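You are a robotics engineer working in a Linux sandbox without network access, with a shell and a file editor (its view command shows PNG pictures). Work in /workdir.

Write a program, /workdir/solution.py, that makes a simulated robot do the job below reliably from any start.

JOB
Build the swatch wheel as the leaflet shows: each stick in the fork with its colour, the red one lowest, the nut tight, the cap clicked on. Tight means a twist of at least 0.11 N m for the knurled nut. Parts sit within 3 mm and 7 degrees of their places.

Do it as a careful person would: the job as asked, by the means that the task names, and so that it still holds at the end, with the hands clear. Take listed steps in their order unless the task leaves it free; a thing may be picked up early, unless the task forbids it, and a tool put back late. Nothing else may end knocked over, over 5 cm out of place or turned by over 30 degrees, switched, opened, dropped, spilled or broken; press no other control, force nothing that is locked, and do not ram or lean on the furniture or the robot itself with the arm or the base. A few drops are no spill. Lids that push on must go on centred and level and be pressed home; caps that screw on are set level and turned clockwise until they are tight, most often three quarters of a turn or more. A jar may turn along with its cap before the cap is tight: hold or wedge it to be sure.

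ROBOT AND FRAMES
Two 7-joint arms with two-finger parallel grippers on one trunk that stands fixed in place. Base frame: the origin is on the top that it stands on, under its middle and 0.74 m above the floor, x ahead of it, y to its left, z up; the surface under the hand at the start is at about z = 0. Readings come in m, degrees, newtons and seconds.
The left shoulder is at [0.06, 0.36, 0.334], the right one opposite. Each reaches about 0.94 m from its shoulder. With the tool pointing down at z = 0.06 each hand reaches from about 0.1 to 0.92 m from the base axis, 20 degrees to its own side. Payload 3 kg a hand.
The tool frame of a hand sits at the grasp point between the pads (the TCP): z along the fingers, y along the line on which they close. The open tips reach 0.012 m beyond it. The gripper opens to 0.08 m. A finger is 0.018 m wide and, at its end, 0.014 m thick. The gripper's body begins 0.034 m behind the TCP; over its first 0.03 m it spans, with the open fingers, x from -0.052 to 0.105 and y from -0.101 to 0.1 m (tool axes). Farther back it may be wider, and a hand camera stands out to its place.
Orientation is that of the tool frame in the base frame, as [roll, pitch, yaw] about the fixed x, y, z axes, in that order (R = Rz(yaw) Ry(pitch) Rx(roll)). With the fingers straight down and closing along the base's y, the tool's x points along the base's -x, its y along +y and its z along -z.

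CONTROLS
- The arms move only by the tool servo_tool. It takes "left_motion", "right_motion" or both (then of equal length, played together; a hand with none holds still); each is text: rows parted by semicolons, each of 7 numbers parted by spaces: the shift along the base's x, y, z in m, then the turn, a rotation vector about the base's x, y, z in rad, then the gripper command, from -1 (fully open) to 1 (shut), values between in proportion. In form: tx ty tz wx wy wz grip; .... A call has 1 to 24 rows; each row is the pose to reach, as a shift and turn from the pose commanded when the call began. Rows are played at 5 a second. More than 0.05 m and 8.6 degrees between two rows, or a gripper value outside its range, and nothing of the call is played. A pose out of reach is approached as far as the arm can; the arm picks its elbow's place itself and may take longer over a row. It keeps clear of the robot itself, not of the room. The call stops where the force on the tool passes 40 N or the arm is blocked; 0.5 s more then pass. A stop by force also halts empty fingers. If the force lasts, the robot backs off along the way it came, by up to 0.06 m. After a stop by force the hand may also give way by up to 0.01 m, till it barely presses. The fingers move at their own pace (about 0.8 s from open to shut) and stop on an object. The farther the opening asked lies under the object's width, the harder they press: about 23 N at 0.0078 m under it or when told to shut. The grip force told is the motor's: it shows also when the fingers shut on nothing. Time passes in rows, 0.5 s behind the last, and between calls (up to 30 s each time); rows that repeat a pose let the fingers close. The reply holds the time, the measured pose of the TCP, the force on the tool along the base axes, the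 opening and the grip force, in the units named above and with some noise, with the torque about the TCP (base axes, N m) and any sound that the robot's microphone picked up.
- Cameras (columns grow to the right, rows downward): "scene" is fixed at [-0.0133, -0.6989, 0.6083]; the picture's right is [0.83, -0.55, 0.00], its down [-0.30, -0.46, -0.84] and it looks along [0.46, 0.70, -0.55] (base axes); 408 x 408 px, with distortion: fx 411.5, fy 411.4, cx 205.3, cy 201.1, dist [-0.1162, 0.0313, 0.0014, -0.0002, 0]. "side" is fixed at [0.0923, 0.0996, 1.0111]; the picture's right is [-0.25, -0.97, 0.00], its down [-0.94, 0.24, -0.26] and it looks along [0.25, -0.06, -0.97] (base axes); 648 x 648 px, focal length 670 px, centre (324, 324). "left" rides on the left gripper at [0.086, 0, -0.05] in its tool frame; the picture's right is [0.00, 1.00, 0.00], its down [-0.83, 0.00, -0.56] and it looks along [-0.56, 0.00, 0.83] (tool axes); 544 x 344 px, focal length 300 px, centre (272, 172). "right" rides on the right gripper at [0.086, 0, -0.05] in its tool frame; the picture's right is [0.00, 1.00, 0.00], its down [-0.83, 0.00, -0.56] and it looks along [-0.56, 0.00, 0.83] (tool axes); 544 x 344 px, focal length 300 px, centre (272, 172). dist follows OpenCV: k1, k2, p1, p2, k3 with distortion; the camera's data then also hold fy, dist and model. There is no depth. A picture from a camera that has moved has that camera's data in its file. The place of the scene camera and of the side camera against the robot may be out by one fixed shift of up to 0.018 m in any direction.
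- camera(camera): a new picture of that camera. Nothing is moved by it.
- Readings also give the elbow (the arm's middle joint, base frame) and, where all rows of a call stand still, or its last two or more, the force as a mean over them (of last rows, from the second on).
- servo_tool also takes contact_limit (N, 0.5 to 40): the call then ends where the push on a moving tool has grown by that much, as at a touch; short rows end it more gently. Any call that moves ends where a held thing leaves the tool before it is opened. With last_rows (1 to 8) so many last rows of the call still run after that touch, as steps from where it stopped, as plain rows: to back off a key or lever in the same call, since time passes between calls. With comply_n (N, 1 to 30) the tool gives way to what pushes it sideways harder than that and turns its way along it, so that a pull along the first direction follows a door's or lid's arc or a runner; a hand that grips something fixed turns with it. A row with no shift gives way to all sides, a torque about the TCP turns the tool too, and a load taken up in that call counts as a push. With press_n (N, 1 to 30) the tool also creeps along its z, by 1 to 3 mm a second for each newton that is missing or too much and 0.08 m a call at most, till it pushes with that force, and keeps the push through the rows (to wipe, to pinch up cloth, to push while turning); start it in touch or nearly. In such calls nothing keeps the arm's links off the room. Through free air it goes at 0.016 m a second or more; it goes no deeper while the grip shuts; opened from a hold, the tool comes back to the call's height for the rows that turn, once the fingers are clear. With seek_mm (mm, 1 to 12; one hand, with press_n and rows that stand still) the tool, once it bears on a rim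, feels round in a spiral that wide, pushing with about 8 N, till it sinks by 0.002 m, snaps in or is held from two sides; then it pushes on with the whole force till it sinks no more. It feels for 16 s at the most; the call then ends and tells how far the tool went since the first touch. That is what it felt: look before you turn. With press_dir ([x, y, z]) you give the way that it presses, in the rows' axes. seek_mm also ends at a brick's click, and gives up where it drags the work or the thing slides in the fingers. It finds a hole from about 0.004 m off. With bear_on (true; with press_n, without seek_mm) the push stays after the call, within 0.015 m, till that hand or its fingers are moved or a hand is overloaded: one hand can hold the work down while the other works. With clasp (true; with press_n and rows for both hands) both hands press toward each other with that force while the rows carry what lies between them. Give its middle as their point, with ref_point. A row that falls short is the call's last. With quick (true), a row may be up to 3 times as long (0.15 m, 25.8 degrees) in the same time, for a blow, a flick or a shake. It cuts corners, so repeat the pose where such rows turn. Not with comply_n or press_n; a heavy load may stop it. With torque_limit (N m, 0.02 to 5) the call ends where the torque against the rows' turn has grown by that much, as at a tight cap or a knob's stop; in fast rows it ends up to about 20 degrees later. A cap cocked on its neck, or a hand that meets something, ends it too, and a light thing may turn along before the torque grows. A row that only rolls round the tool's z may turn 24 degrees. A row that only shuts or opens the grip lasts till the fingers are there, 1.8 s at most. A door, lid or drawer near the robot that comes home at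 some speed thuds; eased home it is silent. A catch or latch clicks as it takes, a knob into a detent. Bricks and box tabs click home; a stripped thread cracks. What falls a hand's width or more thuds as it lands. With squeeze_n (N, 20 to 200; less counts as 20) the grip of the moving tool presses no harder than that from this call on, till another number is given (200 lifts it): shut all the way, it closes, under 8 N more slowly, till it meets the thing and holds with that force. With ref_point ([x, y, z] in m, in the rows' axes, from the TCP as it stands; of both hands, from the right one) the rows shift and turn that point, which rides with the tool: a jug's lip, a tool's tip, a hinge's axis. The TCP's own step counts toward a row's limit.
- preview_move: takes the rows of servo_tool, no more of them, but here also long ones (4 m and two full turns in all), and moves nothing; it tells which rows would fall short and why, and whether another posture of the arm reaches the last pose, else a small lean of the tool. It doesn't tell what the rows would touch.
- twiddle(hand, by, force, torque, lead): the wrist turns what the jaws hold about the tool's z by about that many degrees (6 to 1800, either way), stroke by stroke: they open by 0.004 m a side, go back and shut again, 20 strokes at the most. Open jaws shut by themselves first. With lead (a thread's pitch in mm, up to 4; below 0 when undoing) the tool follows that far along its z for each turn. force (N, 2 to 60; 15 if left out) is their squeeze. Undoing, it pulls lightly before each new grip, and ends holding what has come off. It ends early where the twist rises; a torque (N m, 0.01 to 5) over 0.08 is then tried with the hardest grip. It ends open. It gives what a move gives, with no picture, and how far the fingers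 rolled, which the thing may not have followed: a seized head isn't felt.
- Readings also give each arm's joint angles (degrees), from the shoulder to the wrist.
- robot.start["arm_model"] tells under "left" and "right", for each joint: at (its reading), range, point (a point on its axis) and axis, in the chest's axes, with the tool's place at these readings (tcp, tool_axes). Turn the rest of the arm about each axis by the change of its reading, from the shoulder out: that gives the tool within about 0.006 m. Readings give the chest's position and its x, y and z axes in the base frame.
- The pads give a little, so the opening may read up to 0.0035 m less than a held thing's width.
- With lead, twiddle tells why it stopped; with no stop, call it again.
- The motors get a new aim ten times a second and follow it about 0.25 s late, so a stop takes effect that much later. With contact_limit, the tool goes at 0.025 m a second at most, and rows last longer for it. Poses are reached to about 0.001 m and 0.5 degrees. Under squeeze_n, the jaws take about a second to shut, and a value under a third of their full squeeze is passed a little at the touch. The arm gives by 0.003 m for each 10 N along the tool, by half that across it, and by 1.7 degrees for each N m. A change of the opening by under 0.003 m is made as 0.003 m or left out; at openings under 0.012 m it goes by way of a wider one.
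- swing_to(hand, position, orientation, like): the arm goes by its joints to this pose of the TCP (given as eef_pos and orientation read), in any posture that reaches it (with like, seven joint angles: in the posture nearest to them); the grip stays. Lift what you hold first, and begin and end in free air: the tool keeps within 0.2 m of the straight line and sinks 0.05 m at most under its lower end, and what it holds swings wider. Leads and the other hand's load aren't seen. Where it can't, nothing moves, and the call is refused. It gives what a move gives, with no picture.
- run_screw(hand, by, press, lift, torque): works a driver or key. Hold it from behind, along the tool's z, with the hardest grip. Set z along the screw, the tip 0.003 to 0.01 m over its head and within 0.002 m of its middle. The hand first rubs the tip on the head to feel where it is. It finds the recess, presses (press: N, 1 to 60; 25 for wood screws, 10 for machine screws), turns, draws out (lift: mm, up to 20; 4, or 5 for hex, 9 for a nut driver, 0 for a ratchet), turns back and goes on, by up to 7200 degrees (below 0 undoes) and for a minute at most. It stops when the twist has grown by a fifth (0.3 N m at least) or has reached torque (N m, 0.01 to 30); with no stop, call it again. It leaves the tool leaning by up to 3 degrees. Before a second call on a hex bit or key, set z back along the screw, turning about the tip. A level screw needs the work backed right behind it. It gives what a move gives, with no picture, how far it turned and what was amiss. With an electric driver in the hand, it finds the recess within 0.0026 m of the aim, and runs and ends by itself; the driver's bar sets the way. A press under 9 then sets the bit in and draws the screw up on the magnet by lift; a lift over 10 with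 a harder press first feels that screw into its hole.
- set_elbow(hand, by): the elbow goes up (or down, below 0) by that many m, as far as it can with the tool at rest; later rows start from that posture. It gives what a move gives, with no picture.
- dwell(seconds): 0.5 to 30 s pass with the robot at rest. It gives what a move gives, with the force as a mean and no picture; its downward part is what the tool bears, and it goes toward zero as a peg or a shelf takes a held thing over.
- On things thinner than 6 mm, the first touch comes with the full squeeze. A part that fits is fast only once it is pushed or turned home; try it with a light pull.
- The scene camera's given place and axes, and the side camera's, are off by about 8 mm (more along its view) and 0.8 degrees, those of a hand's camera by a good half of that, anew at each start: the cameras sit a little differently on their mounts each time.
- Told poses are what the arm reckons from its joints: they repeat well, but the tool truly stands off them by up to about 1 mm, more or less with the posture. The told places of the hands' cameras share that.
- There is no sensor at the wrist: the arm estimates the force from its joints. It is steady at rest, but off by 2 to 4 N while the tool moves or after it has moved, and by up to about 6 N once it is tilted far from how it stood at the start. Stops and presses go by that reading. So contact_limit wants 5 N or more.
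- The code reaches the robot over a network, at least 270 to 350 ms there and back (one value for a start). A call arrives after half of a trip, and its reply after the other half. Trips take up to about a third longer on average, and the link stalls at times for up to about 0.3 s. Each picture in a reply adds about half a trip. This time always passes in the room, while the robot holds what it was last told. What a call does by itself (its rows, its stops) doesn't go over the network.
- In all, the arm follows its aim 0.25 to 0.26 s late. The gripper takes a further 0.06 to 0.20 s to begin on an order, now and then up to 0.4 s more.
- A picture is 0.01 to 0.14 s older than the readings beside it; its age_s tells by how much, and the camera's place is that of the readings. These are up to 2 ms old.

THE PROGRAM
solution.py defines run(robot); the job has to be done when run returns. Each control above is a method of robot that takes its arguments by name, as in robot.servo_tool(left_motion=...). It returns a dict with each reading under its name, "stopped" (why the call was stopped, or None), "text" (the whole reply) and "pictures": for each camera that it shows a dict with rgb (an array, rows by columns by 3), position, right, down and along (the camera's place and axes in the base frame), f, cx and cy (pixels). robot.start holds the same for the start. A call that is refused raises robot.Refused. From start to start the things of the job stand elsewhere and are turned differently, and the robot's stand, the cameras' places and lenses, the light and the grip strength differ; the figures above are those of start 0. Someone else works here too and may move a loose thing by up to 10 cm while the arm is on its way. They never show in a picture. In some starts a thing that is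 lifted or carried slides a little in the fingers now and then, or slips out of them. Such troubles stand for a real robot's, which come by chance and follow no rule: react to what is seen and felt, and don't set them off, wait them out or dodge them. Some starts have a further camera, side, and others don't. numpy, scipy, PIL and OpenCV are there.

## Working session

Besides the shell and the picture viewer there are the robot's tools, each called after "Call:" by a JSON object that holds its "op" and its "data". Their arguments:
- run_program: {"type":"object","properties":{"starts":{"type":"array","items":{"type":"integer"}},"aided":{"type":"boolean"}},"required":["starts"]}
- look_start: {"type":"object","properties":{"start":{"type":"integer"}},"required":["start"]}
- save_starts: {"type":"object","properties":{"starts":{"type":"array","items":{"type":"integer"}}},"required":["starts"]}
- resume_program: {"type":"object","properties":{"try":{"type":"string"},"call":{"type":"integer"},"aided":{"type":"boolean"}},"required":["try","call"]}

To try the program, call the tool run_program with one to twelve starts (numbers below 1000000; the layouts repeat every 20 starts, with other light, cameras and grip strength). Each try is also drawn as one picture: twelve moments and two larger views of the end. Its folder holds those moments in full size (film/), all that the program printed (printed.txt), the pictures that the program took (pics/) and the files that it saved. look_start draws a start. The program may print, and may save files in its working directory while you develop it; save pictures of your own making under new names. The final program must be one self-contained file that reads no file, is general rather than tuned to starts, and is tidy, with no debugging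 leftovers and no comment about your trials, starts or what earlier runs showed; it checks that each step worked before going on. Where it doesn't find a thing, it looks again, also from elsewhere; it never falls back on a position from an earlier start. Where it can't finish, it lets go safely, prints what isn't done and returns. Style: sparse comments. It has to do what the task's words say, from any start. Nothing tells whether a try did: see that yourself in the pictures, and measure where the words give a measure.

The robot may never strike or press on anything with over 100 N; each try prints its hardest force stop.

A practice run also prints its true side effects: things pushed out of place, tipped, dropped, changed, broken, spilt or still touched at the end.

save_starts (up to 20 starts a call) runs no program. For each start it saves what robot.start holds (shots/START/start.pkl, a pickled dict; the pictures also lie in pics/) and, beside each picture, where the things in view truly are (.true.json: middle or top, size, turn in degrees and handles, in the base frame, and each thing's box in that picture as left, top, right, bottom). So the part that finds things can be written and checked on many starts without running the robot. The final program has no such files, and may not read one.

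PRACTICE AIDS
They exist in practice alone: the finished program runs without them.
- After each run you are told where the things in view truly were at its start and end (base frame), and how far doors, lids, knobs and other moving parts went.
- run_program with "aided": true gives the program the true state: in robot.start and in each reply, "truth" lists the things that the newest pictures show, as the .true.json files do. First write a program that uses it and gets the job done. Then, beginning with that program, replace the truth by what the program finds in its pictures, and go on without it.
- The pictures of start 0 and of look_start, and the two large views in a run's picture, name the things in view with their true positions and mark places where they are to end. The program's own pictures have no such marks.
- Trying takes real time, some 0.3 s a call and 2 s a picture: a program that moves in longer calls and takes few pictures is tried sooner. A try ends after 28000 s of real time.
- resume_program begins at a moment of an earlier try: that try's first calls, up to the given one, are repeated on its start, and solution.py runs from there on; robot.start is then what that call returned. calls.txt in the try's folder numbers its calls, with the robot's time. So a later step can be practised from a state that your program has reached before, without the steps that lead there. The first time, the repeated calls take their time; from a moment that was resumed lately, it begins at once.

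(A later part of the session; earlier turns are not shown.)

```bash
cd /workdir; cat src/5_look.py; cat src/6_plan.py; cat dev/tail.py
```

```text
VANTAGES = [(0.33, 0.33, 30), (0.30, 0.05, 30), (0.22, 0.22, 40), (0.42, 0.36, 22), (0.25, 0.42, 36), (0.42, 0.1, 22)]
CALIBRATION_VIEWS = [(0, 29, 0.36, 0), (0, 29, 0.2, 0.04), (-20, 0, 0.18, 0), (-90, 10, 0.19, 0), (-170, 0, 0.18, 0),
                     (-190, 20, 0.22, -0.04), (-190, 20, 0.38, 0.08)]


class Lookout:
    """Finds things with the hands' cameras and notes their places in the room."""

    def __init__(self, room):
        self.room, self.arms, self.examined = room, room.arms, None

    def view_from(self, arm, eye, yaw, lean):
        T = turn('z', yaw) @ pointing_down(lean)
        self.room.go(arm, shift(*(eye - apply(T, arm.mount[:3, 3]))) @ T)
        arm.move(opening=None if arm.holds else 0.08)
        return arm.look()

    def overviews(self, vantages=VANTAGES):
        for (x, y, lean), arm in itertools.product(vantages, self.arms):
            try:
                yield self.view_from(arm, np.array([x, y * arm.outward, 0.5]), 0, lean)
            except Trouble as trouble:
                print('A view is left out:', trouble)

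    def views_of(self, point, height, count=2):
        """Views of a point from several sides, from about this height."""
        options, sides = [], []
        for arm, yaw, lean in itertools.product(self.arms, range(0, 360, 45), (28, 12, 45)):
            T = turn('z', yaw) @ pointing_down(lean)
            axis = (T @ arm.mount)[:3, 2]
            eye = np.r_[point[:2], 0] + axis * height / axis[2]
            found = self.room.reach(arm, [shift(*(eye - apply(T, arm.mount[:3, 3]))) @ T], 0.08)
            if found and found[1] < 3 and not self.hidden(point, eye):
                options.append((found[1] + abs(lean - 28) / 30 + 0.3 * (arm is not self.room.last), arm, eye, yaw, lean))
        for _, arm, eye, yaw, lean in sorted(options, key=lambda o: o[0]):
            if len(sides) < count and all(abs(wrap(yaw - side)) > 60 for side in sides):
                try:
                    yield self.view_from(arm, eye, yaw, lean)
                    sides.append(yaw)
                except Trouble as trouble:
                    print('A view is left out:', trouble)

    def hidden(self, point, eye):
        return self.room.leaflet is not None and self.room.leaflet_gap(np.linspace(point, eye, 60)).min() < 0.008

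    def survey(self):
        room = self.room
        for arm in self.arms:
            arm.move(shift(-0.03, 0, 0.39 - arm.aim[2, 3]) @ arm.aim)
        views, more = [], self.overviews()
        for view in more:
            if not any(v.arm is view.arm for v in views):
                cast = np.median(view.rgb.reshape(-1, 3), 0) / TABLE_TINT
                view.arm.gains = (cast.mean() / cast).astype(np.float32)
            views.append(view)
            bases = [b for b in map(find_base, views[::-1]) if b is not None] if len(views) >= 4 else []
            if bases:
                break
        else:
            raise Trouble('the base is nowhere to be seen')
        room.base = placed((*bases[0][:2, 3], 0), yaw_of(bases[0]))
        room.leaflet = find_leaflet(views, room.base)
        for arm in self.arms[::-1]:
            self.calibrate(arm, views)
        room.leaflet = find_leaflet(views, room.base)
        dbg('leaflet', room.leaflet[:3, 3], yaw_of(room.leaflet))
        sightings = [s for view in views for s in find_sticks(view)]
        while True:
            self.name_sticks(sightings)
            room.racks = [T for name, T in room.loose.items() if name in COLOURS]
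            self.name_parts(views)
            view = next(more, None) if len(room.loose) < len(COLOURS) + len(PROFILES) else None
            if view is None:
                break
            views.append(view)
            sightings += find_sticks(view)
        dbg('found', *['%s %s' % (c, (T[:3, 3] * 1e3).round()) for c, T in room.loose.items()])

    def calibrate(self, arm, far_views):
        """Works out where the camera truly sits on the hand, from views of the base."""
        told = arm.mount

        def misses(x):
            rows = [x[:3] / 0.01, x[3:6] / 0.015, x[8:9] / 0.0002]
            for tool, base in seen:
                error = inv(placed(x[6:9], x[9])) @ tool @ nudged(told, x) @ base
                far = length(base[:3, 3]) ** 2
                rows += [error[:3, 3] / (0.0003 + far * np.array([0.003, 0.003, 0.008])),
                         rotvec(error) / (0.015, 0.015, 0.003)]
            return np.concatenate(rows)

        def close_views():
            for yaw, lean, height, aside in CALIBRATION_VIEWS:
                behind = height * np.tan(np.radians(29 - lean))
                eye = apply(placed(self.room.base[:3, 3], yaw * arm.outward), (-behind, aside * arm.outward, height))
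                try:
                    yield self.view_from(arm, eye, yaw * arm.outward, lean)
                except Trouble as trouble:
                    print('A view is left out:', trouble)

        for _ in range(3):
            seen, arm.mount = [], told
            for view in itertools.chain([v for v in far_views if v.arm is arm], close_views()):
                base = find_base(view)
                if base is None and seen:
                    base, share = find_base_near(view, self.room.base, loose=True)
                    base = base if share > 0.7 else None
                if base is not None:
                    seen.append((view.tool, inv(view.camera) @ base))
                    fit = least_squares(misses, np.r_[np.zeros(6), self.room.base[:3, 3], yaw_of(self.room.base)],
                                        loss='soft_l1', x_scale=[0.001] * 9 + [0.1])
                    arm.mount, self.room.base = nudged(told, fit.x), placed((*fit.x[6:8], 0), fit.x[9])
            if len(seen) >= 5:
                dbg('calibration', arm.side, fit.x[:9] * 1e3, '\n', fit.fun[7:].reshape(-1, 6))
                if abs(fit.fun[7:]).max() < 8:
                    arm.finger_margin = 6
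                    return
            far_views = []
            self.seek_base()
        raise Trouble('the %s camera could not be calibrated' % arm.side)

    def seek_base(self):
        for view in self.overviews(VANTAGES[1:] + VANTAGES[:1]):
            base = find_base(view)
            if base is not None:
                self.room.base = placed((*base[:2, 3], 0), yaw_of(base))
                return
        raise Trouble('the base is nowhere to be seen')

    def name_sticks(self, sightings):
        """Gives each stick that is still loose the colour that fits it best."""
        room, groups = self.room, []
        for stick, colour, share in sorted(sightings, key=lambda s: -s[2]):
            if not self.behind_leaflet(stick[:3, 3]) and apart(stick, room.base) > 0.006:
                near = [g for g in groups if length(apply(g[0], (0.055, 0, 0)) - apply(stick, (0.055, 0, 0))) < 0.014]
                if near:
                    near[0][1].append(colour_gaps(colour))
                else:
                    groups.append((stick, [colour_gaps(colour)]))
        if groups:
            gaps = np.minimum([np.min(g[1], 0) for g in groups], 0.6)[:, room.stack:]
            for i, j in zip(*linear_sum_assignment(gaps)):
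                if gaps[i, j] < 0.45:
                    room.loose[ORDER[room.stack + j]] = groups[i][0]

    def behind_leaflet(self, point):
        if self.room.leaflet is None:
            return False
        x, y, _ = apply(inv(self.room.leaflet), point)
        return x > -0.005 and abs(y) < LEAFLET_W / 2 + 0.005

    def on_bare_top(self, view, point):
        room, line = self.room, np.linspace(point, view.eye, 120)
        sticks = [T for name, T in room.loose.items() if name in COLOURS]
        gap = min(room.wheel_gap(line).min(), room.sticks_gap(line, sticks).min() - 0.002,
                  room.racks_gap(line - (0, 0, 0.006)).min())
        return (gap > 0.003 and not self.hidden(point, view.eye) and length(point[:2]) > 0.05 and
                -0.05 < point[0] < 0.72 and all(length(point[:2] - a.shoulder[:2]) > 0.095 for a in self.arms))

    def name_parts(self, views, kinds=tuple(PROFILES)):
        found = [f for view in views for f in find_parts(view, lambda point: self.on_bare_top(view, point))]
        for kind in kinds:
            same = [(share, T) for share, T, k in found if k == kind and share > 0.45]
            votes = [sum(s ** 2 for s, U in same if length(middle_of(kind, T) - middle_of(kind, U)) < 0.01) + share
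                     for share, T in same]
            if same:
                self.room.loose[kind] = same[int(np.argmax(votes))][1]

    def search(self, name, point=None):
        """Looks for a thing round a point, then all over."""
        room, views, sightings = self.room, [], []
        room.loose.pop(name, None)
        for view in itertools.chain([] if point is None else self.views_of(point, 0.3), self.overviews()):
            views.append(view)
            if name in COLOURS:
                sightings += find_sticks(view) + find_sticks(view, TABLE_LEVEL)
                self.name_sticks(sightings)
            else:
                self.name_parts(views, [name])
            if name in room.loose:
                dbg('search found', name, room.loose[name][:3, 3] * 1e3)
                return
        raise Trouble('the %s is nowhere to be seen' % title(name))

    def examine(self, kind):
        """Settles how a part rests, from close views of several sides."""
        views = list(self.views_of(middle_of(kind, self.room.loose[kind]), 0.14, 3))
        self.name_parts(views, [kind])
        point = middle_of(kind, self.room.loose[kind])
        guesses = [T for view in views for _, T in locate_part(view, kind, stances_of(kind, point))]
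        fits = [[locate_part(view, kind, [T])[0] for view in views] for T in guesses]
        best = max(fits, key=lambda each: sum(quality for quality, _ in each), default=[(0, None)])
        quality, T = max(best, key=lambda f: f[0])
        dbg('examine', kind, T[:3, 3] * 1e3, T[:3, 2], np.array([np.mean([q for q, _ in f]) for f in fits]))
        if quality < 0.5:
            raise Trouble('the %s is not where it was' % kind)
        self.room.loose[kind] = self.examined = T

    def sight_base(self, view, sticks=()):
        """The base as this picture shows it, behind the placed sticks and these."""
        sticks = self.room.placed_sticks() + list(sticks)
        base, share = fit_base(view, self.room.base, sticks)
        if share < 0.75:
            base, share = max((base, share), find_base_near(view, self.room.base, sticks), key=lambda f: f[1])
        dbg('base', base[:3, 3] * 1e3, np.degrees(rotvec(inv(self.room.base) @ base)), share)
        if share < 0.55:
            raise Trouble('the base is not where it was')
        self.room.base = placed((*base[:2, 3], 0), yaw_of(base))
        return base

    def sight(self, view, name):
        """Checks that a loose thing is where it was, and refines its pose."""
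        guess = self.room.loose[name]
        if name in COLOURS:
            T, share = fit_stick(view, guess, (0.003, 0.003, 0.0005, 0.2, 0.2, 2), (8, 5, 3, 2, 1.5))
            dbg('stick', name, (inv(guess) @ T)[:3, 3] * 1e3, share, tip_colour(view, T))
        else:
            share, T = locate_part(view, name, [guess])[0]
            dbg('part', name, T[:3, 3] * 1e3, (T - guess)[:3, 3] * 1e3, share)
        if share < (0.7 if name in COLOURS else 0.45):
            raise Trouble('the %s is not where it was' % title(name))
        self.room.loose[name] = T

    def sight_held(self, view, strict=True):
        """Updates the pose of what the hand holds, as it may have slid or tipped in the fingers."""
        def fit(start, spread, reaches):
            return fit_outline(view, lambda T: outline_from(apply(inv(T), view.eye)), start, spread, reaches)

        arm = view.arm
        name, guess = arm.holds, view.tool @ arm.held
        if name in COLOURS:
            outline_from, pads = partial(stick_outline, tip=False), apply(arm.held, (inv(arm.held)[0, 3], 0, 0))
            firm, free = (0.0003, 0.001, 0.0002, 0.5, 0.3, 1), (0.003, 0.001, 0.002, 1, 3, 1)
            slides = grid(np.arange(-20, 21) * 0.001, (-0.002, 0, 0.002), np.arange(-24, 25, 1.5))
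        else:
            outline_from, pads = partial(part_outline, name), middle_of(name, arm.held)
            firm, free = (0.0003, 0.0005, 0.0002, 0.1, 0.2, 0.01), (0.002, 0.0005, 0.002, 0.3, 5, 0.01)
            slides = grid(np.arange(-14, 15) * 0.0006, np.arange(-3, 8) * 0.001, np.arange(-24, 25, 6))
        outline = outline_from(apply(inv(guess), view.eye))
        outline = outline[view.colours(apply(guess, outline[:, :3]))[1] & (outline[:, 0] < 0.025)]
        poses = [view.tool @ shift(*(pads + (x, 0, z))) @ turn('y', a) @ shift(*-pads) @ arm.held for x, z, a in slides]
        scores = outline_scores(view, outline, poses) - 0.05 * length(slides / (0.02, 0.008, 24))
        T, share = fit(guess, firm, (4, 3, 2, 1.5))
        slid, slid_share = fit(poses[scores.argmax()], free, (4, 3, 2, 1.5))
        dbg('held', name, *[v for U, s in ((T, share), (slid, slid_share)) for v in ((inv(guess) @ U)[:3, 3] * 1e3, np.degrees(rotvec(inv(guess) @ U)), s)])
        off = length((inv(guess) @ T)[[0, 2], 3]) > 0.001
        if slid_share > max(0.55, share + (-0.05 if off else 0.15)):
            dbg('>> slid', name)
            T, share = slid, slid_share
        elif not strict:
            return
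        if share < 0.4:
            raise Trouble('the %s is not in the fingers as it was' % title(name))
        arm.held = inv(view.tool) @ T
Grasp = namedtuple('Grasp', 'cost pose lean width shallow')  # pose: of the tool, in the thing's footing
Plan = namedtuple('Plan', 'cost arm grasp pick goal place')  # pick, place: postures above both ends


def opening_for(width):
    return 0.019 if width < 0.015 else width + 0.014


def footing(name, T):
    """The frame in which grasps are given: a stick's own, or a level one under a part."""
    if name in COLOURS:
        return T
    x, y, z = middle_of(name, T)
    if is_upright(T):
        return shift(x, y, T[2, 3])
    return placed((x, y, z - RADIUS[name]), np.degrees(np.arctan2(T[1, 2], T[0, 2])))


def stick_grasp(at, lean, reverse=False, shallow=False):
    """A shallow grasp is for a stick that lies on something: the fingertips rest on that too."""
    pose = shift(at) @ turn('z', 180 * reverse) @ pointing_down(lean) @ shift(z=-0.008)
    if shallow:
        pose = shift(z=-lowest(pose, fingertips(0))) @ pose
    cost = 0.08 * abs(lean) * (1 + 3 * shallow) + 0.5 * (at != 0.04) + 0.5 * reverse + 1.5 * shallow
    return Grasp(cost, pose, lean, STICK_W if at else 2 * RING_R, shallow)


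def part_grasp(width, yaw, lean=0):
    pose = turn('z', yaw) @ pointing_down(lean)
    return Grasp(0.04 * abs(lean), shift(z=0.002 - lowest(pose, fingertips(0))) @ pose, lean, width, False)


def threading_poses(base, k, held):
    """The tool's poses with stick k high over the pin, and as low as the fingers can go."""
    drop = max(0.0, -lowest(inv(held), fingertips(STICK_W))) + 0.0005
    return [base @ placed((0, 0, z), fork_yaw(k)) @ inv(held) for z in (0.115, seat(k)[2, 3] + drop)]


class Planner:
    """Chooses arms, grasps and free places."""

    def __init__(self, room):
        self.room, self.failures = room, Counter()

    def best(self, name, grasps, sequel):
        """The easiest plan; sequel(arm, grasp, held) gives the (cost, pose, posture) of its other end."""
        room, best = self.room, None
        thing = room.loose[name]
        options = [(grasp.cost + 0.1 * (arm is not room.last) + 1.5 * self.failures[name, arm.side, grasp.lean], arm, grasp)
                   for grasp in grasps for arm in room.arms]
        for cost, arm, grasp in sorted(options, key=lambda o: o[0]):
            if best and best.cost < cost + 0.15:
                break
            T = footing(name, thing) @ grasp.pose
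            pick = room.reach(arm, [above(T), T], opening_for(grasp.width), name)
            if pick and (not best or cost + pick[1] < best.cost):
                place = sequel(arm, grasp, inv(T) @ thing)
                if place and (not best or cost + max(pick[1], place[0]) < best.cost):
                    best = Plan(cost + max(pick[1], place[0]), arm, grasp, pick[0], *place[1:])
        return best

    def fitting(self, name):
        """A plan to take a thing to the pin when its turn comes, or None."""
        room, stack = self.room, self.room.stack
        room.stack = ORDER.index(name) if name in COLOURS else 0 if name == 'collar' else len(ORDER)
        try:
            return self.threading(name) if name in COLOURS else self.centring(name)
        finally:
            room.stack = stack

    def threading(self, name):
        def sequel(arm, grasp, held):
            poses = threading_poses(room.base, room.stack, held)
            found = room.reach(arm, poses, 0.016, name)
            return found and (found[1], poses[0], found[0])

        room = self.room
        way_up = apply(room.loose[name], points_of(name)) + (0, 0, 0.01)
        if room.sticks_gap(way_up, room.placed_sticks()).min() < 0.003:
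            return None
        grasps = [stick_grasp(at, lean, False, shallow) for at in (0.04, 0.03, 0.048)
                  for lean, shallow in ((0, False), (10, False), (20, False), (30, False), (36, False), (0, True))]
        return self.best(name, grasps, sequel)

    def centring(self, name):
        def sequel(arm, grasp, held):
            if (arm, grasp.lean) not in hubs:
                hubs[arm, grasp.lean] = self.over_hub(name, arm, grasp.lean)
            return hubs[arm, grasp.lean]

        hubs, leans = {}, (0, 15) if name in ('collar', 'washer') else [0]
        if is_upright(self.room.loose[name]):
            return self.best(name, [part_grasp(2 * RADIUS[name], *g) for g in itertools.product(range(0, 360, 20), leans)], sequel)

    def over_hub(self, name, arm, lean):
        options = []
        for yaw in (0, -30, -60, -90, -120, -150, 30, 60):
            T = shift(*self.room.base[:2, 3], 0.11) @ part_grasp(0, yaw * arm.outward, lean).pose
            rolls = np.linspace(0, STROKE, 4) if name == 'nut' else [0]
            found = self.room.reach(arm, [T] + [shift(z=-0.058) @ T @ turn('z', roll) for roll in rolls], 0.04, name)
            if found:
                options.append((found[1] + 0.002 * abs(yaw), T, found[0]))
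        return min(options, key=lambda o: o[0], default=None)

    def standing(self, name, sequel=None):
        """A plan to tip a lying part up until it falls on its underside."""
        def upright(arm, grasp, held):
            return self.setting_down(name, arm, held, grasp._replace(lean=-24 if grasp.lean > 0 else 48))

        grasps = [part_grasp(2 * RADIUS[name], yaw, lean) for yaw, lean in ((0, 44), (180, -22))]
        return self.best(name, [g._replace(pose=shift(0.002) @ g.pose, cost=0) for g in grasps], sequel or upright)

    def moving(self, name):
        """A plan to put a thing where it is easier to take."""
        def sequel(arm, grasp, held):
            return self.setting_down(name, arm, held, grasp)

        leans = (0, 15, 30, 40, 50, -15, -24)
        if name in COLOURS:
            return self.best(name, [stick_grasp(*g) for g in itertools.product(
                (0.04, 0.03, 0.05, 0.06, 0.0), leans, (False, True), (False, True))], sequel)
        if is_upright(self.room.loose[name]):
            ways = [(2 * RADIUS[name], yaw) for yaw in range(0, 360, 10)]
        else:
            ways = [(HEIGHT[name] if yaw % 180 else 2 * RADIUS[name], yaw) for yaw in range(0, 360, 90)]
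        return self.best(name, [part_grasp(*way, lean) for way in ways for lean in leans], sequel)

    def free_gap(self, name, P):
        room = self.room
        return np.min([room.things_gap(P, name), room.leaflet_gap(P) - 0.03, length(P[:, :2] - room.base[:2, 3]) - TIP_END,
                       room.robot_gap(room.last, np.c_[P, np.zeros(len(P))]) - 0.04], 0)

    def setting_down(self, name, arm, held, grasp):
        """Where this arm can lay down what it holds, so that it is easy to take again: (cost, pose, posture)."""
        room = self.room
        points = grid(np.arange(0.15, 0.6, 0.03), np.arange(-0.42, 0.43, 0.03), [0])
        gaps = self.free_gap(name, points)
        near = length(points[:, :2] - arm.shoulder[:2])
        start = room.loose[name] if name in room.loose else arm.pose
        merit = (3 * np.minimum(gaps, 0.07) - 0.3 * length(points[:, :2] - start[:2, 3]) -
                 abs(near - np.clip(near, 0.33, 0.55)) - (gaps < 0.03))
        body = apply(held, points_of(name))
        for i, yaw in itertools.product(np.argsort(-merit)[:40], (0, 45, -45, 90, -90, 135, -135, 180)):
            T = turn('z', yaw) @ pointing_down(grasp.lean)
            middle = apply(T, body).mean(0)
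            T = shift(*(points[i, :2] - middle[:2]), 0.0006 - lowest(T, np.vstack([body, fingertips(0)]))) @ T
            if self.free_gap(name, apply(T, body) * (1, 1, 0)).min() > 0.018:
                found = room.reach(arm, [above(T), T], opening_for(grasp.width), name)
                if found and found[1] < 2 and self.is_handy(name, at_rest(name, T @ held)):
                    return found[1], T, found[0]
        return None

    def is_handy(self, name, T):
        loose, self.room.loose = self.room.loose, {**self.room.loose, name: T}
        failures, self.failures = self.failures, Counter()
        try:
            if name in PROFILES and not is_upright(T):
                plan = self.standing(name, lambda arm, grasp, held: (0, None, None))
            else:
                plan = self.fitting(name)
            return plan is not None and plan.cost < plan.grasp.cost + 1.5
        finally:
            self.room.loose, self.failures = loose, failures




import pickle, sys, time, traceback
np.set_printoptions(precision=2, suppress=True, linewidth=200)
LOG = dict(calls=[], views=[])
import io
DBG = io.StringIO()
_print = print
def print(*a, **k):
    if not k: _print('[%d] >>' % len(LOG['calls']), *a, file=DBG)
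    _print(*a, **k)
def dbg(*a):
    print('[%d]' % len(LOG['calls']), *[round(v, 4) if isinstance(v, float) else v for v in a], file=DBG)
def dbg_view(v):
    f = sys._getframe(2)
    LOG['views'].append(dict(call=len(LOG['calls']) - 1, side=v.arm.side, tool=v.tool, width=v.width, mount=v.arm.mount, gains=v.arm.gains, tag='%s:%d' % (f.f_code.co_name, f.f_lineno)))
    dbg('view', len(LOG['views']) - 1, f.f_code.co_name)
class Recorder:
    def __init__(s, robot, start):
        s.robot, s.Refused, s.start = robot, robot.Refused, start
        LOG['start'] = start
    def __getattr__(s, name):
        def call(**kw):
            try: r = getattr(s.robot, name)(**kw)
            except s.Refused as e: r = str(e)
            LOG['calls'].append((name, kw, r))
            if isinstance(r, str): raise s.Refused(r)
            return r
        return call
class _P(pickle.Pickler):
    def persistent_id(s, o):
        if isinstance(o, Recorder): return 'robot'
        if isinstance(o, type) and o.__name__ in ('Job', 'Arm', 'Room', 'View', 'Lookout', 'Planner', 'Grasp', 'Plan'): return o.__name__
    def reducer_override(s, o):
        if type(o).__name__ in ('Job', 'Arm', 'Room', 'View', 'Lookout', 'Planner'): return object.__new__, (type(o),), o.__dict__
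        return NotImplemented
def freeze(job):
    f = io.BytesIO(); _P(f).dump(job); return f.getvalue()
def thaw(data, robot):
    class U(pickle.Unpickler):
        def persistent_load(s, p): return robot if p == 'robot' else globals()[p]
    return U(io.BytesIO(data)).load()
LOG['snaps'] = {}
def snap(job, name):
    LOG['snaps'][name] = (len(LOG['calls']), len(LOG['views']), freeze(job)); dbg('==== STEP', name)
_attempt, _steps, _init = Job.attempt, Job.steps, Job.__init__
def attempt(self, name, *a):
    snap(self, name); return _attempt(self, name, *a)
Job.attempt = attempt
_run = run
def run(robot):
    old = pickle.load(open(REPLAY[0], 'rb')) if REPLAY else None
    rec = Recorder(robot, old['start'] if old else robot.start)
    if old:
        n, nv, data = old['snaps'][REPLAY[1]]
        LOG['calls'], LOG['views'] = old['calls'][:n], old['views'][:nv]
        def init(self, robot):
            _init(self, robot); other = thaw(data, robot)
            for a, b in list(zip(self.room.arms, other.room.arms)) + [(getattr(self, n), getattr(other, n)) for n in ('room', 'lookout', 'planner')]:
                for k, v in a.__dict__.items(): b.__dict__.setdefault(k, v)
            self.__dict__.update(other.__dict__)
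        def steps(self):
            S = _steps(self); names = [s[0] for s in S]
            return S[names.index(REPLAY[1]):] if REPLAY[1] in names else [(REPLAY[1], None, lambda _: resumed(self), 1)]
        Job.__init__, Job.steps = init, steps
    try: _run(rec)
    except Exception: print(traceback.format_exc()[-600:])
    finally:
        pickle.dump(LOG, open('log.pkl', 'wb')); open('dbg.txt', 'w').write(DBG.getvalue())
        print('calls', len(LOG['calls']), 'views', len(LOG['views']), 'cpu', round(time.process_time()))
```

```bash
cd /workdir; cat src/2_view.py; cat src/3_things.py
```

```text
class View:
    """A picture of a hand camera, with the tool's pose at that moment."""

    def __init__(self, picture, arm):
        self.arm, self.tool, self.width = arm, arm.pose.copy(), arm.width
        self.rgb = np.asarray(picture['rgb'], np.float32)
        self.focal = np.array([picture['f'], picture.get('fy') or picture['f']], float)
        self.centre = np.array([picture['cx'], picture['cy']], float) - 0.5
        self.dist = np.array(picture['dist'] if picture.get('dist') is not None else np.zeros(5), float)
        self.size = np.array(self.rgb.shape[1::-1])

    @property
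    def camera(self):
        return self.tool @ self.arm.mount

    @property
    def eye(self):
        return self.camera[:3, 3]

    def project(self, points):
        P = apply(inv(self.camera), points)
        xy = np.clip(P[..., :2] / np.maximum(P[..., 2:], 1e-3), -20, 20)
        if self.dist.any():
            k1, k2, p1, p2, k3 = self.dist
            r2 = np.minimum((xy ** 2).sum(-1, keepdims=True), 1.5)
            xy = xy * (1 + r2 * (k1 + r2 * (k2 + r2 * k3)) + 2 * (xy @ [[p2], [p1]])) + r2 * [p2, p1]
        return xy * self.focal + self.centre

    def image(self, blur=0.0):
        """The picture with the camera's colour cast taken out."""
        rgb = self.rgb * self.arm.gains
        return cv2.GaussianBlur(rgb, (0, 0), blur) if blur > 0.3 else rgb

    def open_area(self):
        """1 where the fingers are not in the way."""
        mask = np.ones(self.rgb.shape[:2], np.float32)
        w = self.width / 2
        for side in (-1, 1):
            corners = np.vstack([grid((-0.0105, 0.0105), (w - 0.0005, w + 0.016), [0.013]),
                                 grid((-0.012, 0.012), (w - 0.0005, w + 0.034), [-0.035])])
            uv = self.project(apply(self.tool, corners * [1, side, 1]))
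            hull = cv2.convexHull(uv.round().astype(np.int32))
            cv2.fillConvexPoly(mask, hull, 0)
            cv2.polylines(mask, [hull], True, 0, self.arm.finger_margin)
        mask[:3] = mask[-3:] = mask[:, :3] = mask[:, -3:] = 0
        return mask

    def colours(self, points, blur=0.0):
        """The colours at these points, and whether they are in sight."""
        uv = self.project(points)
        return sample(self.image(blur), uv), sample(self.open_area(), uv) > 0.5

    def plan(self, z, cell):
        """The picture laid out on the level z: its points, their colours and which are in sight."""
        axis = self.camera[:3, 2]
        height = self.eye[2] - z
        middle = self.eye[:2] + axis[:2] * height / max(-axis[2], 0.5)
        low = np.maximum(middle - 1.4 * height, (-0.15, -0.72))
        high = np.minimum(middle + 1.4 * height, (0.85, 0.82))
        x, y = np.meshgrid(np.arange(low[0], high[0], cell), np.arange(low[1], high[1], cell), indexing='ij')
        points = np.stack([x, y, np.full_like(x, z)], -1)
        return (points,) + self.colours(points, 0.4 * cell * self.focal[0] / height)


def sample(image, uv):
    flat = uv.reshape(-1, 2).astype(np.float32)
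    rows = np.zeros((len(flat) // 1024 + 1, 1024, 2), np.float32)
    rows.reshape(-1, 2)[:len(flat)] = flat
    values = cv2.remap(image, rows, None, cv2.INTER_LINEAR).reshape(-1, *image.shape[2:])
    return values[:len(flat)].reshape(uv.shape[:-1] + image.shape[2:])


# An outline is an array of rows: a point, the edge's direction (anticlockwise as seen), and a
# sign that is 1 where the inside is lighter, -1 where it is darker and 0 where either may be.
def circle(radius, z, sign=0, count=40, centre=(0, 0)):
    a = (np.arange(count) + 0.5) * 2 * np.pi / count
    c, s, zero = np.cos(a), np.sin(a), np.zeros(count)
    return np.c_[centre[0] + radius * c, centre[1] + radius * s, zero + z, -s, c, zero, zero + sign]


def rim(radius, low, high, eye, sign=0, count=40, bore=False):
    """The edge of a flat disc, or of a bore in it, as it shows against what lies behind."""
    rows = circle(radius, high, sign, count)
    facing = ((eye - rows[:, :3])[:, :2] * rows[:, :2]).sum(1) > 0
    rows[facing != bore, 2] = low
    return rows


def silhouette(profile, eye, count=60):
    """The outline of a convex turned body, given by (radius, z) pairs."""
    P = np.vstack([circle(r, z, count=48)[:, :3] for r, z in profile])
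    back = eye / length(eye)
    u = np.cross((0.3, 0.5, 0.01), back)
    flat = (P - eye) @ np.c_[u, np.cross(back, u)] / ((eye - P) @ back)[:, None]
    hull = cv2.convexHull((flat * 1e3).astype(np.float32), returnPoints=False)[:, 0]
    steps, spans = (np.roll(a[hull], -1, 0) - a[hull] for a in (P, flat))
    run = np.r_[0, np.cumsum(length(spans))]
    at = (np.arange(count) + 0.5) * run[-1] / count
    i = np.searchsorted(run, at) - 1
    part = ((at - run[i]) / (run[i + 1] - run[i]))[:, None]
    return np.c_[P[hull][i] + part * steps[i], steps[i] / length(steps[i])[:, None], np.zeros(count)]


def image_edges(view, T, outline):
    """Pixels and outward unit normals of an outline in the picture."""
    uv = view.project(apply(T, outline[:, :3]))
    along = view.project(apply(T, outline[:, :3] + 1e-4 * outline[:, 3:6])) - uv
    return uv, along[:, ::-1] * [-1, 1] / np.maximum(length(along), 1e-9)[:, None]


def contrast(step, sign):
    """A step of colour as one number. Without a sign, hue counts for more than shade."""
    light = step.mean(-1)
    return np.where(sign == 0, np.hypot(0.6 * light, 1.4 * length(step - light[..., None])), sign * light)


def outline_scores(view, outline, poses, blur=0.8):
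    """How well the picture shows the outline at each of these poses, from 0 to 1."""
    image, clear = view.image(blur), view.open_area()
    normal = image_edges(view, poses[len(poses) // 2], outline)[1] * (0.6 + blur)
    poses = np.asarray(poses)
    uv = view.project(np.einsum('nij,mj->nmi', poses[:, :3, :3], outline[:, :3]) + poses[:, None, :3, 3])
    step = np.log((sample(image, uv - normal) + 25) / (sample(image, uv + normal) + 25))
    return (np.tanh(contrast(step, outline[:, 6]) / 0.2) * sample(clear, uv)).mean(1)


def fit_outline(view, outline_from, start, spread, reaches):
    """Fits a pose to the picture's edges, in ever narrower searches (pixels).

    Gives the pose and the share of the outline in sight that was met.
    """
    image, clear = view.image(0.6), view.open_area()
    scale = np.r_[spread[:3], np.radians(spread[3:]), 0.3]
    x, share = np.zeros(7), 0.0
    for reach in reaches:
        T = nudged(start, x * scale)
        outline = outline_from(T)
        uv, normal = image_edges(view, T, outline)
        seen = sample(clear, uv) > 0.5
        if seen.sum() < 12:
            return T, 0.0
        outline, uv, normal = outline[seen], uv[seen], normal[seen]
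        steps = np.arange(-reach - 1, reach + 1.1, 0.5)
        spots = uv[:, None] + steps[:, None] * normal[:, None]
        beside = normal[:, None, ::-1] * [0.8, -0.8]
        profile = sum(sample(image, spots + k * beside) for k in (-1, 0, 1)) / 3
        sign = outline[:, 6]
        slope = contrast(profile[:, :-2] - profile[:, 2:], sign[:, None])
        left, mid, right = slope[:, :-2], slope[:, 1:-1], slope[:, 2:]
        peaks = np.where((mid >= left) & (mid > right), mid, 0)
        best = (peaks * np.exp(-(steps[2:-2] / reach) ** 2)).argmax(1)
        left, mid, right, peak = (a[np.arange(len(best)), best] for a in (left, mid, right, peaks))
        offset = steps[2:-2][best] + 0.25 * np.clip((right - left) / np.maximum(2 * mid - left - right, 1e-6), -1, 1)
        target = (uv * normal).sum(1) + offset
        trust = np.clip((peak - 1.5) / 6, 0, 1)

        def misses(x):
            pixels = view.project(apply(nudged(start, x * scale), outline[:, :3]))
            return (pixels * normal).sum(1) + sign * x[6] * scale[6] - target

        tolerance = max(0.35, 0.2 * reach)
        for _ in range(4):
            miss = misses(x)
            J = np.array([misses(x + 1e-3 * e) - miss for e in np.eye(7)]).T / 1e-3
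            weight = trust / (1 + (miss / tolerance) ** 2) / (2 * tolerance) ** 2
            x = x - np.linalg.solve(J.T @ (J * weight[:, None]) + np.eye(7), J.T @ (weight * miss) + x)
        share = float((trust * (abs(misses(x)) < 0.9)).mean())
    return nudged(start, x * scale), share


def fork_yaw(k):
    return -k * FORK_STEP


def seat(k):
    """The place of stick k in the base's frame, whose x points at the red fork."""
    return placed((0, 0, FIRST_LEVEL + k * STICK_T), fork_yaw(k))


DOTS = np.array([apply(turn('z', fork_yaw(k)), (DOT_CIRCLE, 0, PLATE_TOP)) for k in range(13)])


def behind_stick(points, eye, stick):
    P, e = apply(inv(stick), points), apply(inv(stick), eye)
    hit = P + (e - P) * (P[:, 2] / (P[:, 2] - e[2]))[:, None]
    return (P[:, 2] < 0) & (abs(hit[:, 1]) < 0.009) & (hit[:, 0] > -0.01) & (hit[:, 0] < TIP_END)


def behind_forks(points, eye):
    heights = np.arange(0.0, 0.05, 0.002)
    P = points[:, None] + (eye - points)[:, None] * (heights[:, None] / (eye - points)[:, None, 2:])
    steps = -np.degrees(np.arctan2(P[..., 1], P[..., 0])) / FORK_STEP
    radius = length(P[..., :2])
    return ((abs(radius - FORK_R) < 0.0042) & (abs(steps - steps.round()) < 0.35) &
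            (P[..., 2] < FIRST_LEVEL + 0.0105 + steps.round() % 13 * STICK_T)).any(1)


def base_outline(view, T, sticks):
    eye = apply(inv(T), view.eye)
    rows = np.vstack([rim(PLATE_R, 0.0006, 0.01, eye, -1, 160)] +
                     [circle(DOT_R, PLATE_TOP, 1, 28, dot[:2]) for dot in DOTS])
    hidden = behind_forks(rows[:, :3], eye)
    for stick in sticks:
        hidden |= behind_stick(apply(T, rows[:, :3]), view.eye, stick)
    return rows[~hidden]


def fit_base(view, guess, sticks=(), loose=False):
    """The base's pose from its rim and dots, with the given sticks in front of them."""
    spread = (0.01, 0.01, 0.01, 0.7, 0.7, 4) if loose else (0.005, 0.005, 0.001, 0.03, 0.03, 3)
    return fit_outline(view, lambda T: base_outline(view, T, sticks), guess, spread, (8, 5, 3, 2, 1.5))


def find_base_near(view, guess, sticks=(), loose=False):
    poses = [shift(*step) @ guess for step in grid(*[np.arange(-8, 9) * 0.003] * 2, [0])]
    scores = outline_scores(view, base_outline(view, guess, sticks), poses, 2.0)
    return fit_base(view, poses[scores.argmax()], sticks, loose)


def disc_mean(image, outer, inner=0.0, weights=None):
    n = int(np.ceil(outer))
    r = np.hypot(*np.mgrid[-n:n + 1, -n:n + 1])
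    kernel = ((r <= outer) & (r >= inner)).astype(np.float32)
    kernel /= kernel.sum()
    if weights is None:
        return cv2.filter2D(image, -1, kernel)
    return cv2.filter2D(image * weights, -1, kernel) / np.maximum(cv2.filter2D(weights, -1, kernel), 0.02)


def peaks_of(score, floor, radius, most):
    score, found = score.copy(), []
    while len(found) < most and score.max() > floor:
        i, j = np.unravel_index(score.argmax(), score.shape)
        found.append((i, j))
        cv2.circle(score, (int(j), int(i)), int(radius), float(floor) - 1, -1)
    return found


def find_base(view):
    """The base anywhere in the picture: a dark plate with the ring of coloured dots."""
    cell = 0.003
    points, rgb, seen = view.plan(PLATE_TOP, cell)
    light, seen = np.log(rgb.mean(-1) + 10), seen.astype(np.float32)
    score = (disc_mean(light, 0.11 / cell, 0.094 / cell, seen) - disc_mean(light, 0.086 / cell, 0, seen))
    score *= disc_mean(seen, 0.088 / cell) > 0.6
    wanted = np.log(np.array(list(COLOURS.values())) + 0.05)
    wanted -= wanted.mean(0)
    spots, yaws = DOTS * [1.03, 1.03, 1], range(0, 360, 3)
    rings = np.array([apply(turn('z', yaw), spots) for yaw in yaws])
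    best = 0.5, None
    for i, j in peaks_of(score, 0.15, 0.08 / cell, 3):
        middle = points[i, j] * [1, 1, 0]
        centres = middle + grid(*[np.arange(-0.015, 0.016, 0.003)] * 2, [0])
        colours, shown = view.colours(centres[:, None, None] + rings, 1.0)
        shown &= [~behind_forks(spots, apply(inv(placed(middle, yaw)), view.eye)) for yaw in yaws]
        got = np.log(colours + 10)
        got = (got - (got * shown[..., None]).sum(2, keepdims=True) /
               np.maximum(shown.sum(2), 1)[..., None, None]) * shown[..., None]
        match = (got * wanted).sum((2, 3)) / np.sqrt((got ** 2).sum((2, 3)) * (wanted ** 2).sum() + 1e-6)
        c, a = np.unravel_index(match.argmax(), match.shape)
        if match[c, a] > best[0]:
            best = match[c, a], placed(centres[c], yaws[a])
    if best[1] is None:
        return None
    base, share = fit_base(view, best[1], loose=True)
    return base if share > 0.6 else None


def stick_outline(eye, tip=True):
    """In the stick's frame: the origin is in the hole, x runs toward the coloured tip."""
    half = STICK_T / 2 - 0.0002
    ring = rim(RING_R, -half, half, eye, 1, 44)
    rows = [ring[ring[:, 0] < 0.003], rim(HOLE_R, -half, half, eye, -1, 24, bore=True)]
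    xs = np.arange(0.008, 0.08, 0.004)
    for side in (-1, 1):
        z = -half if side * eye[1] > STICK_W / 2 else half
        rows.append(grid(xs, [side * STICK_W / 2], [z], [-side], [0], [0], [1]))
    if tip:
        oval = circle(1.0, 0.001, 0, 28)
        oval[:, :2] = oval[:, :2] * [0.019, 0.0072] + [TIP_END - 0.019, 0]
        oval[:, 4] *= 0.0072 / 0.019
        rows.append(oval[oval[:, 0] > 0.088])
    return np.vstack(rows)


def fit_stick(view, guess, spread, reaches=(4, 3, 2, 1.5), tip=True):
    return fit_outline(view, lambda T: stick_outline(apply(inv(T), view.eye), tip), guess, spread, reaches)


def tip_colour(view, stick):
    """The tip's colour against the shaft's white, or None where it is out of sight."""
    tip, seen = view.colours(apply(stick, grid(np.arange(0.092, 0.111, 0.002), (-0.002, 0, 0.002), [0.002])))
    shaft, shown = view.colours(apply(stick, grid(np.arange(0.01, 0.08, 0.002), (-0.002, 0, 0.002), [0.001])))
    if seen.mean() < 0.5 or shown.mean() < 0.3:
        return None
    return np.median(tip[seen], 0) / np.percentile(shaft[shown], 65, axis=0)


def colour_gaps(colour):
    step = np.log((colour + 0.15) / (np.array(list(COLOURS.values())) + 0.15))
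    return length(step - 0.4 * step.mean(1, keepdims=True))


def find_sticks(view, level=RACK_LEVEL):
    """Sticks lying about level in the picture: (pose, tip colour, share of the outline met)."""
    cell = 0.0015
    points, rgb, seen = view.plan(level, cell)
    white = np.log(rgb.min(-1) + 20).astype(np.float32)
    seen = seen.astype(np.float32)
    white = np.where(seen > 0, white, np.median(white[seen > 0]))
    u, v = np.mgrid[-26:27, -26:27] * cell
    score, angle = np.zeros_like(white), np.zeros_like(white)
    for yaw in range(0, 180, 6):
        c, s = np.cos(np.radians(yaw)), np.sin(np.radians(yaw))
        band = np.clip((0.004 - abs(v * c - u * s)) / cell, 0, 1) * (abs(u * c + v * s) < 0.036)
        mean = cv2.filter2D(white, -1, (band / band.sum()).astype(np.float32))
        flanks = [cv2.warpAffine(mean, np.array([[1, 0, d * c], [0, 1, -d * s]]), mean.shape[::-1],
                                 borderMode=cv2.BORDER_REPLICATE) for d in (-0.011 / cell, 0.011 / cell)]
        ridge = mean - np.maximum(*flanks)
        angle[ridge > score] = yaw
        score = np.maximum(score, ridge)
    score *= seen
    found = []
    for i, j in peaks_of(score, 0.1, 0.015 / cell, 60):
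        if any(behind_stick(points[i, j][None] - [0, 0, 0.01], points[i, j] + [0, 0, 1], s[0])[0] for s in found):
            continue
        trials = []
        for yaw in (angle[i, j], angle[i, j] + 180):
            line = placed(points[i, j], yaw)
            poses = [line @ turn('z', a) @ shift(x) for x in np.arange(-0.08, -0.01, 0.001) for a in (-2, 0, 2)]
            scores = outline_scores(view, stick_outline(apply(inv(line), view.eye)), poses)
            trials.append((scores.max(), poses[scores.argmax()]))
        best, guess = max(trials, key=lambda t: t[0])
        if best < 0.3:
            continue
        stick, share = fit_stick(view, guess, (0.003, 0.003, 0.0007, 0.3, 0.5, 3), (3, 2, 1.5))
        colour = tip_colour(view, stick)
        if share > 0.78 and colour is not None:
            found.append((stick, colour, share))
    return found


def part_outline(kind, eye, bore=True):
    """In the part's frame: the origin is in the middle of its underside, z runs along its bore."""
    rows, (radius, height) = [silhouette(PROFILES[kind], eye)], PROFILES[kind][-1]
    if kind != 'cap' and eye[2] > height + 0.3 * length(eye):
        top = circle(radius - 0.0001, height, count=48)
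        rows.append(top[((eye - top[:, :3])[:, :2] * top[:, :2]).sum(1) > 0.002 * radius])
        if bore and kind == 'nut':
            rows.append(circle(0.0028, height - 0.0002, -1, 24))
        elif bore:
            rows += [circle(0.0039, height, 0, 16), circle(0.0029, height - 0.001, -1, 24)]
    return np.vstack(rows)


def fit_part(view, kind, guess, spread, reaches=(4, 3, 2, 1.5), bore=True):
    return fit_outline(view, lambda T: part_outline(kind, apply(inv(T), view.eye), bore), guess, spread, reaches)


def middle_of(kind, T):
    return apply(T, (0, 0, HEIGHT[kind] / 2))


def points_of(name):
    """Points round a thing, in its own frame."""
    if name in COLOURS:
        return grid(np.linspace(-RING_R, TIP_END, 12), (-0.006, 0.006), [-STICK_T / 2])
    return np.vstack([circle(radius, z, count=12)[:, :3] for radius, z in PROFILES[name]])


def lying(kind, point, yaw):
    """The pose of a part on its side, with its top toward yaw."""
    return placed((point[0], point[1], RADIUS[kind]), yaw) @ turn('y', 90) @ shift(z=-HEIGHT[kind] / 2)


def is_upright(T):
    return T[2, 2] > 0.8


def at_rest(name, T):
    """How a thing will lie once it is let go at T, just over the top."""
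    if name in COLOURS:
        return placed((*T[:2, 3], TABLE_LEVEL), yaw_of(T))
    if is_upright(T):
        return shift(*T[:2, 3])
    return lying(name, middle_of(name, T), np.degrees(np.arctan2(T[1, 2], T[0, 2])))


def find_blobs(view):
    """Small things alone on the top: their places, and the logarithm of their colour against it."""
    cell = 0.0015
    points, rgb, seen = view.plan(0.009, cell)
    log = np.log(rgb + 5)
    soft = cv2.GaussianBlur(log, (0, 0), 1.2)
    ring = np.array([np.roll(soft, (round(i), round(j)), (0, 1)) for i, j in circle(0.022 / cell, 0, count=12)[:, :2]])
    around = np.median(ring, 0)
    uneven = np.sort(length(ring - around), 0)[7]
    tint = around - np.log(TABLE_TINT)
    step = disc_mean(log, 0.007 / cell) - around
    light = step.mean(-1)
    score = length(step - light[..., None]) + 0.3 * abs(light)
    score *= ((uneven < 0.3) & (tint.std(-1) < 0.075) & (tint.mean(-1) > np.median(log[seen]) - 0.75) &
              (disc_mean(seen.astype(np.float32), 0.013 / cell) > 0.99))
    return [(points[i, j], step[i, j]) for i, j in peaks_of(score, 0.08, 0.02 / cell, 25)]


def kinds_by_colour(step):
    red, yellow, light = step[0] - step[1], step[1] - step[2], step.mean()
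    if red < -0.1:
        return ['cap'] if yellow > 0.1 and light < -0.1 else []
    if red > 0.3 and abs(yellow) < 0.17:
        return ['washer']
    if red > 0.2 and yellow > 0.3:
        return ['nut']
    if 0.04 < red < 0.3 and 0.02 < yellow < 0.6:
        return ['collar', 'nut'] if light > 0 else ['collar'] if yellow < 0.25 else []
    return []


def stances_of(kind, point):
    """How a part may rest at this point of the top."""
    return [shift(point[0], point[1])] + [lying(kind, point, yaw) for yaw in range(0, 360, 10) if kind == 'cap']


def locate_part(view, kind, stances):
    """Fits a part near the best of these poses on the top: (quality, pose), the best first."""
    pixel = length(view.eye - stances[0][:3, 3]) / view.focal[0]
    offsets = grid(*[np.arange(-5, 6) * 0.0012] * 2, [0])
    trials, fits = [], []
    for stance in stances:
        poses = np.repeat(stance[None], len(offsets), 0)
        poses[:, :3, 3] += offsets
        outline = part_outline(kind, apply(inv(stance), view.eye))
        scores = outline_scores(view, outline, poses, max(0.8, 0.0005 / pixel))
        trials.append((scores.max(), poses[scores.argmax()]))
    for _, guess in sorted(trials, key=lambda t: -t[0]):
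        if len(fits) < 3 and all(guess[:3, 2] @ T[:3, 2] < 0.8 for _, T in fits):
            spread = (0.002, 0.002, 0.0003, 0.1, 0.1, 0.1) if is_upright(guess) else (0.0003, 0.002, 0.002, 8, 0.2, 0.1)
            T, share = fit_part(view, kind, guess, spread, np.maximum(np.array([15, 10, 7, 0]) * 1e-4 / pixel, 1.5))
            fits.append(((share + outline_scores(view, part_outline(kind, apply(inv(T), view.eye)), [T])[0]) / 2, T))
    return sorted(fits, key=lambda f: -f[0])


def find_parts(view, is_free):
    """Small parts in the picture, where is_free(point) holds: (quality, pose, kind)."""
    found = []
    for point, step in find_blobs(view):
        fits = [locate_part(view, kind, stances_of(kind, point))[0] + (kind,)
                for kind in kinds_by_colour(step) if is_free(point)]
        found += sorted(fits, key=lambda f: f[0])[-1:]
    return found


def part_on_pin(view, kind, base):
    """How high a part sits on the pin, and the share of its outline that was met."""
    poses = [base @ shift(z=z) for z in np.arange(HOME_LEVEL[kind] - 0.002, PIN_TOP + 0.002, 0.0005)]
    scores = [outline_scores(view, part_outline(kind, apply(inv(T), view.eye), False), [T])[0] for T in poses]
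    T, share = fit_part(view, kind, poses[np.argmax(scores)], (0.0003, 0.0003, 0.002, 0.1, 0.1, 0.1), bore=False)
    return (inv(base) @ T)[2, 3], share


def find_leaflet(views, base):
    """The middle of the leaflet's lower edge, with x pointing to its back."""
    across, back = np.arange(-0.55, 0.55, 0.004), np.arange(0.08, 0.4, 0.002)
    best = 0.12, None
    for yaw in range(-36, 37, 2):
        frame = placed(base[:3, 3], yaw)
        points = apply(frame, grid(back, across, [0.0])).reshape(len(back), len(across), 3)
        total, count = 0, 1e-3
        for view in views:
            rgb, seen = view.colours(points, 0.8)
            log = np.log(rgb + 10)
            paper = np.clip((log[..., 0] - log[..., 2] + 0.17) / 0.15, -1, 1)
            paper[log[..., 0] - log[..., 2] > 0.25] = -0.5
            total, count = total + paper * seen, count + seen
        paper = (total / count).astype(np.float32)
        band = cv2.blur(paper, (1, 5))
        edge = np.minimum(np.roll(band, -3, 0), -np.roll(band, 3, 0))
        score = cv2.blur(edge, (int(LEAFLET_W / 0.004), 1), borderType=cv2.BORDER_CONSTANT)[5:-5]
        i, j = np.unravel_index(score.argmax(), score.shape)
        if score[i, j] > best[0]:
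            best = score[i, j], frame @ shift(back[i + 5], across[j], -base[2, 3])
    return best[1]
```

Call:
{"op": "resume_program", "data": {"try": "036_start102", "call": 646}}

```text
start 102: the program ran to its end; ended at 1343 s after 33 calls; force stops 1, the hardest at 40 N; side effects: none; picture: runs/037_start102/film.png
truly, at the start (base frame, m): hub collar middle [0.174, 0.031, 0.006], turned -66.0 degrees; red display stick middle [0.465, 0.118, 0.018], turned 12.0 degrees; orange display stick middle [0.333, -0.348, 0.018], turned 5.0 degrees; yellow display stick middle [0.444, 0.211, 0.018], turned 12.0 degrees; green display stick middle [0.479, 0.055, 0.018], turned 12.0 degrees; teal display stick middle [0.338, -0.412, 0.018], turned 5.0 degrees; blue display stick middle [0.458, 0.149, 0.018], turned 12.0 degrees; purple display stick middle [0.331, -0.316, 0.018], turned 5.0 degrees; pink display stick middle [0.343, -0.475, 0.018], turned 5.0 degrees; white display stick middle [0.472, 0.087, 0.018], turned 12.0 degrees; beige display stick middle [0.336, -0.38, 0.018], turned 5.0 degrees; brown display stick middle [0.451, 0.18, 0.018], turned 12.0 degrees; grey display stick middle [0.486, 0.024, 0.018], turned 12.0 degrees; black display stick middle [0.341, -0.443, 0.018], turned 5.0 degrees; hub washer middle [0.194, -0.154, 0.004], turned -155.0 degrees; knurled nut middle [0.266, -0.012, 0.006], turned -91.0 degrees
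truly, at the end (base frame, m): hub collar middle [0.32, -0.148, 0.018], turned 134.0 degrees; red display stick middle [0.264, -0.148, 0.026], turned -180.0 degrees; orange display stick middle [0.27, -0.122, 0.028], turned 152.0 degrees; yellow display stick middle [0.288, -0.103, 0.03], turned 125.0 degrees; green display stick middle [0.314, -0.093, 0.032], turned 96.0 degrees; teal display stick middle [0.34, -0.096, 0.034], turned 69.0 degrees; blue display stick middle [0.362, -0.112, 0.037], turned 41.0 degrees; purple display stick middle [0.374, -0.136, 0.039], turned 13.0 degrees; pink display stick middle [0.374, -0.162, 0.041], turned -14.0 degrees; white display stick middle [0.361, -0.185, 0.043], turned -42.0 degrees; beige display stick middle [0.34, -0.2, 0.045], turned -68.0 degrees; brown display stick middle [0.313, -0.204, 0.047], turned -97.0 degrees; grey display stick middle [0.288, -0.195, 0.049], turned -125.0 degrees; black display stick middle [0.27, -0.174, 0.051], turned -152.0 degrees; hub washer middle [0.32, -0.148, 0.053], turned 5.0 degrees; knurled nut middle [0.32, -0.148, 0.065], turned -140.0 degrees
calls 687 views 154 cpu 3
```

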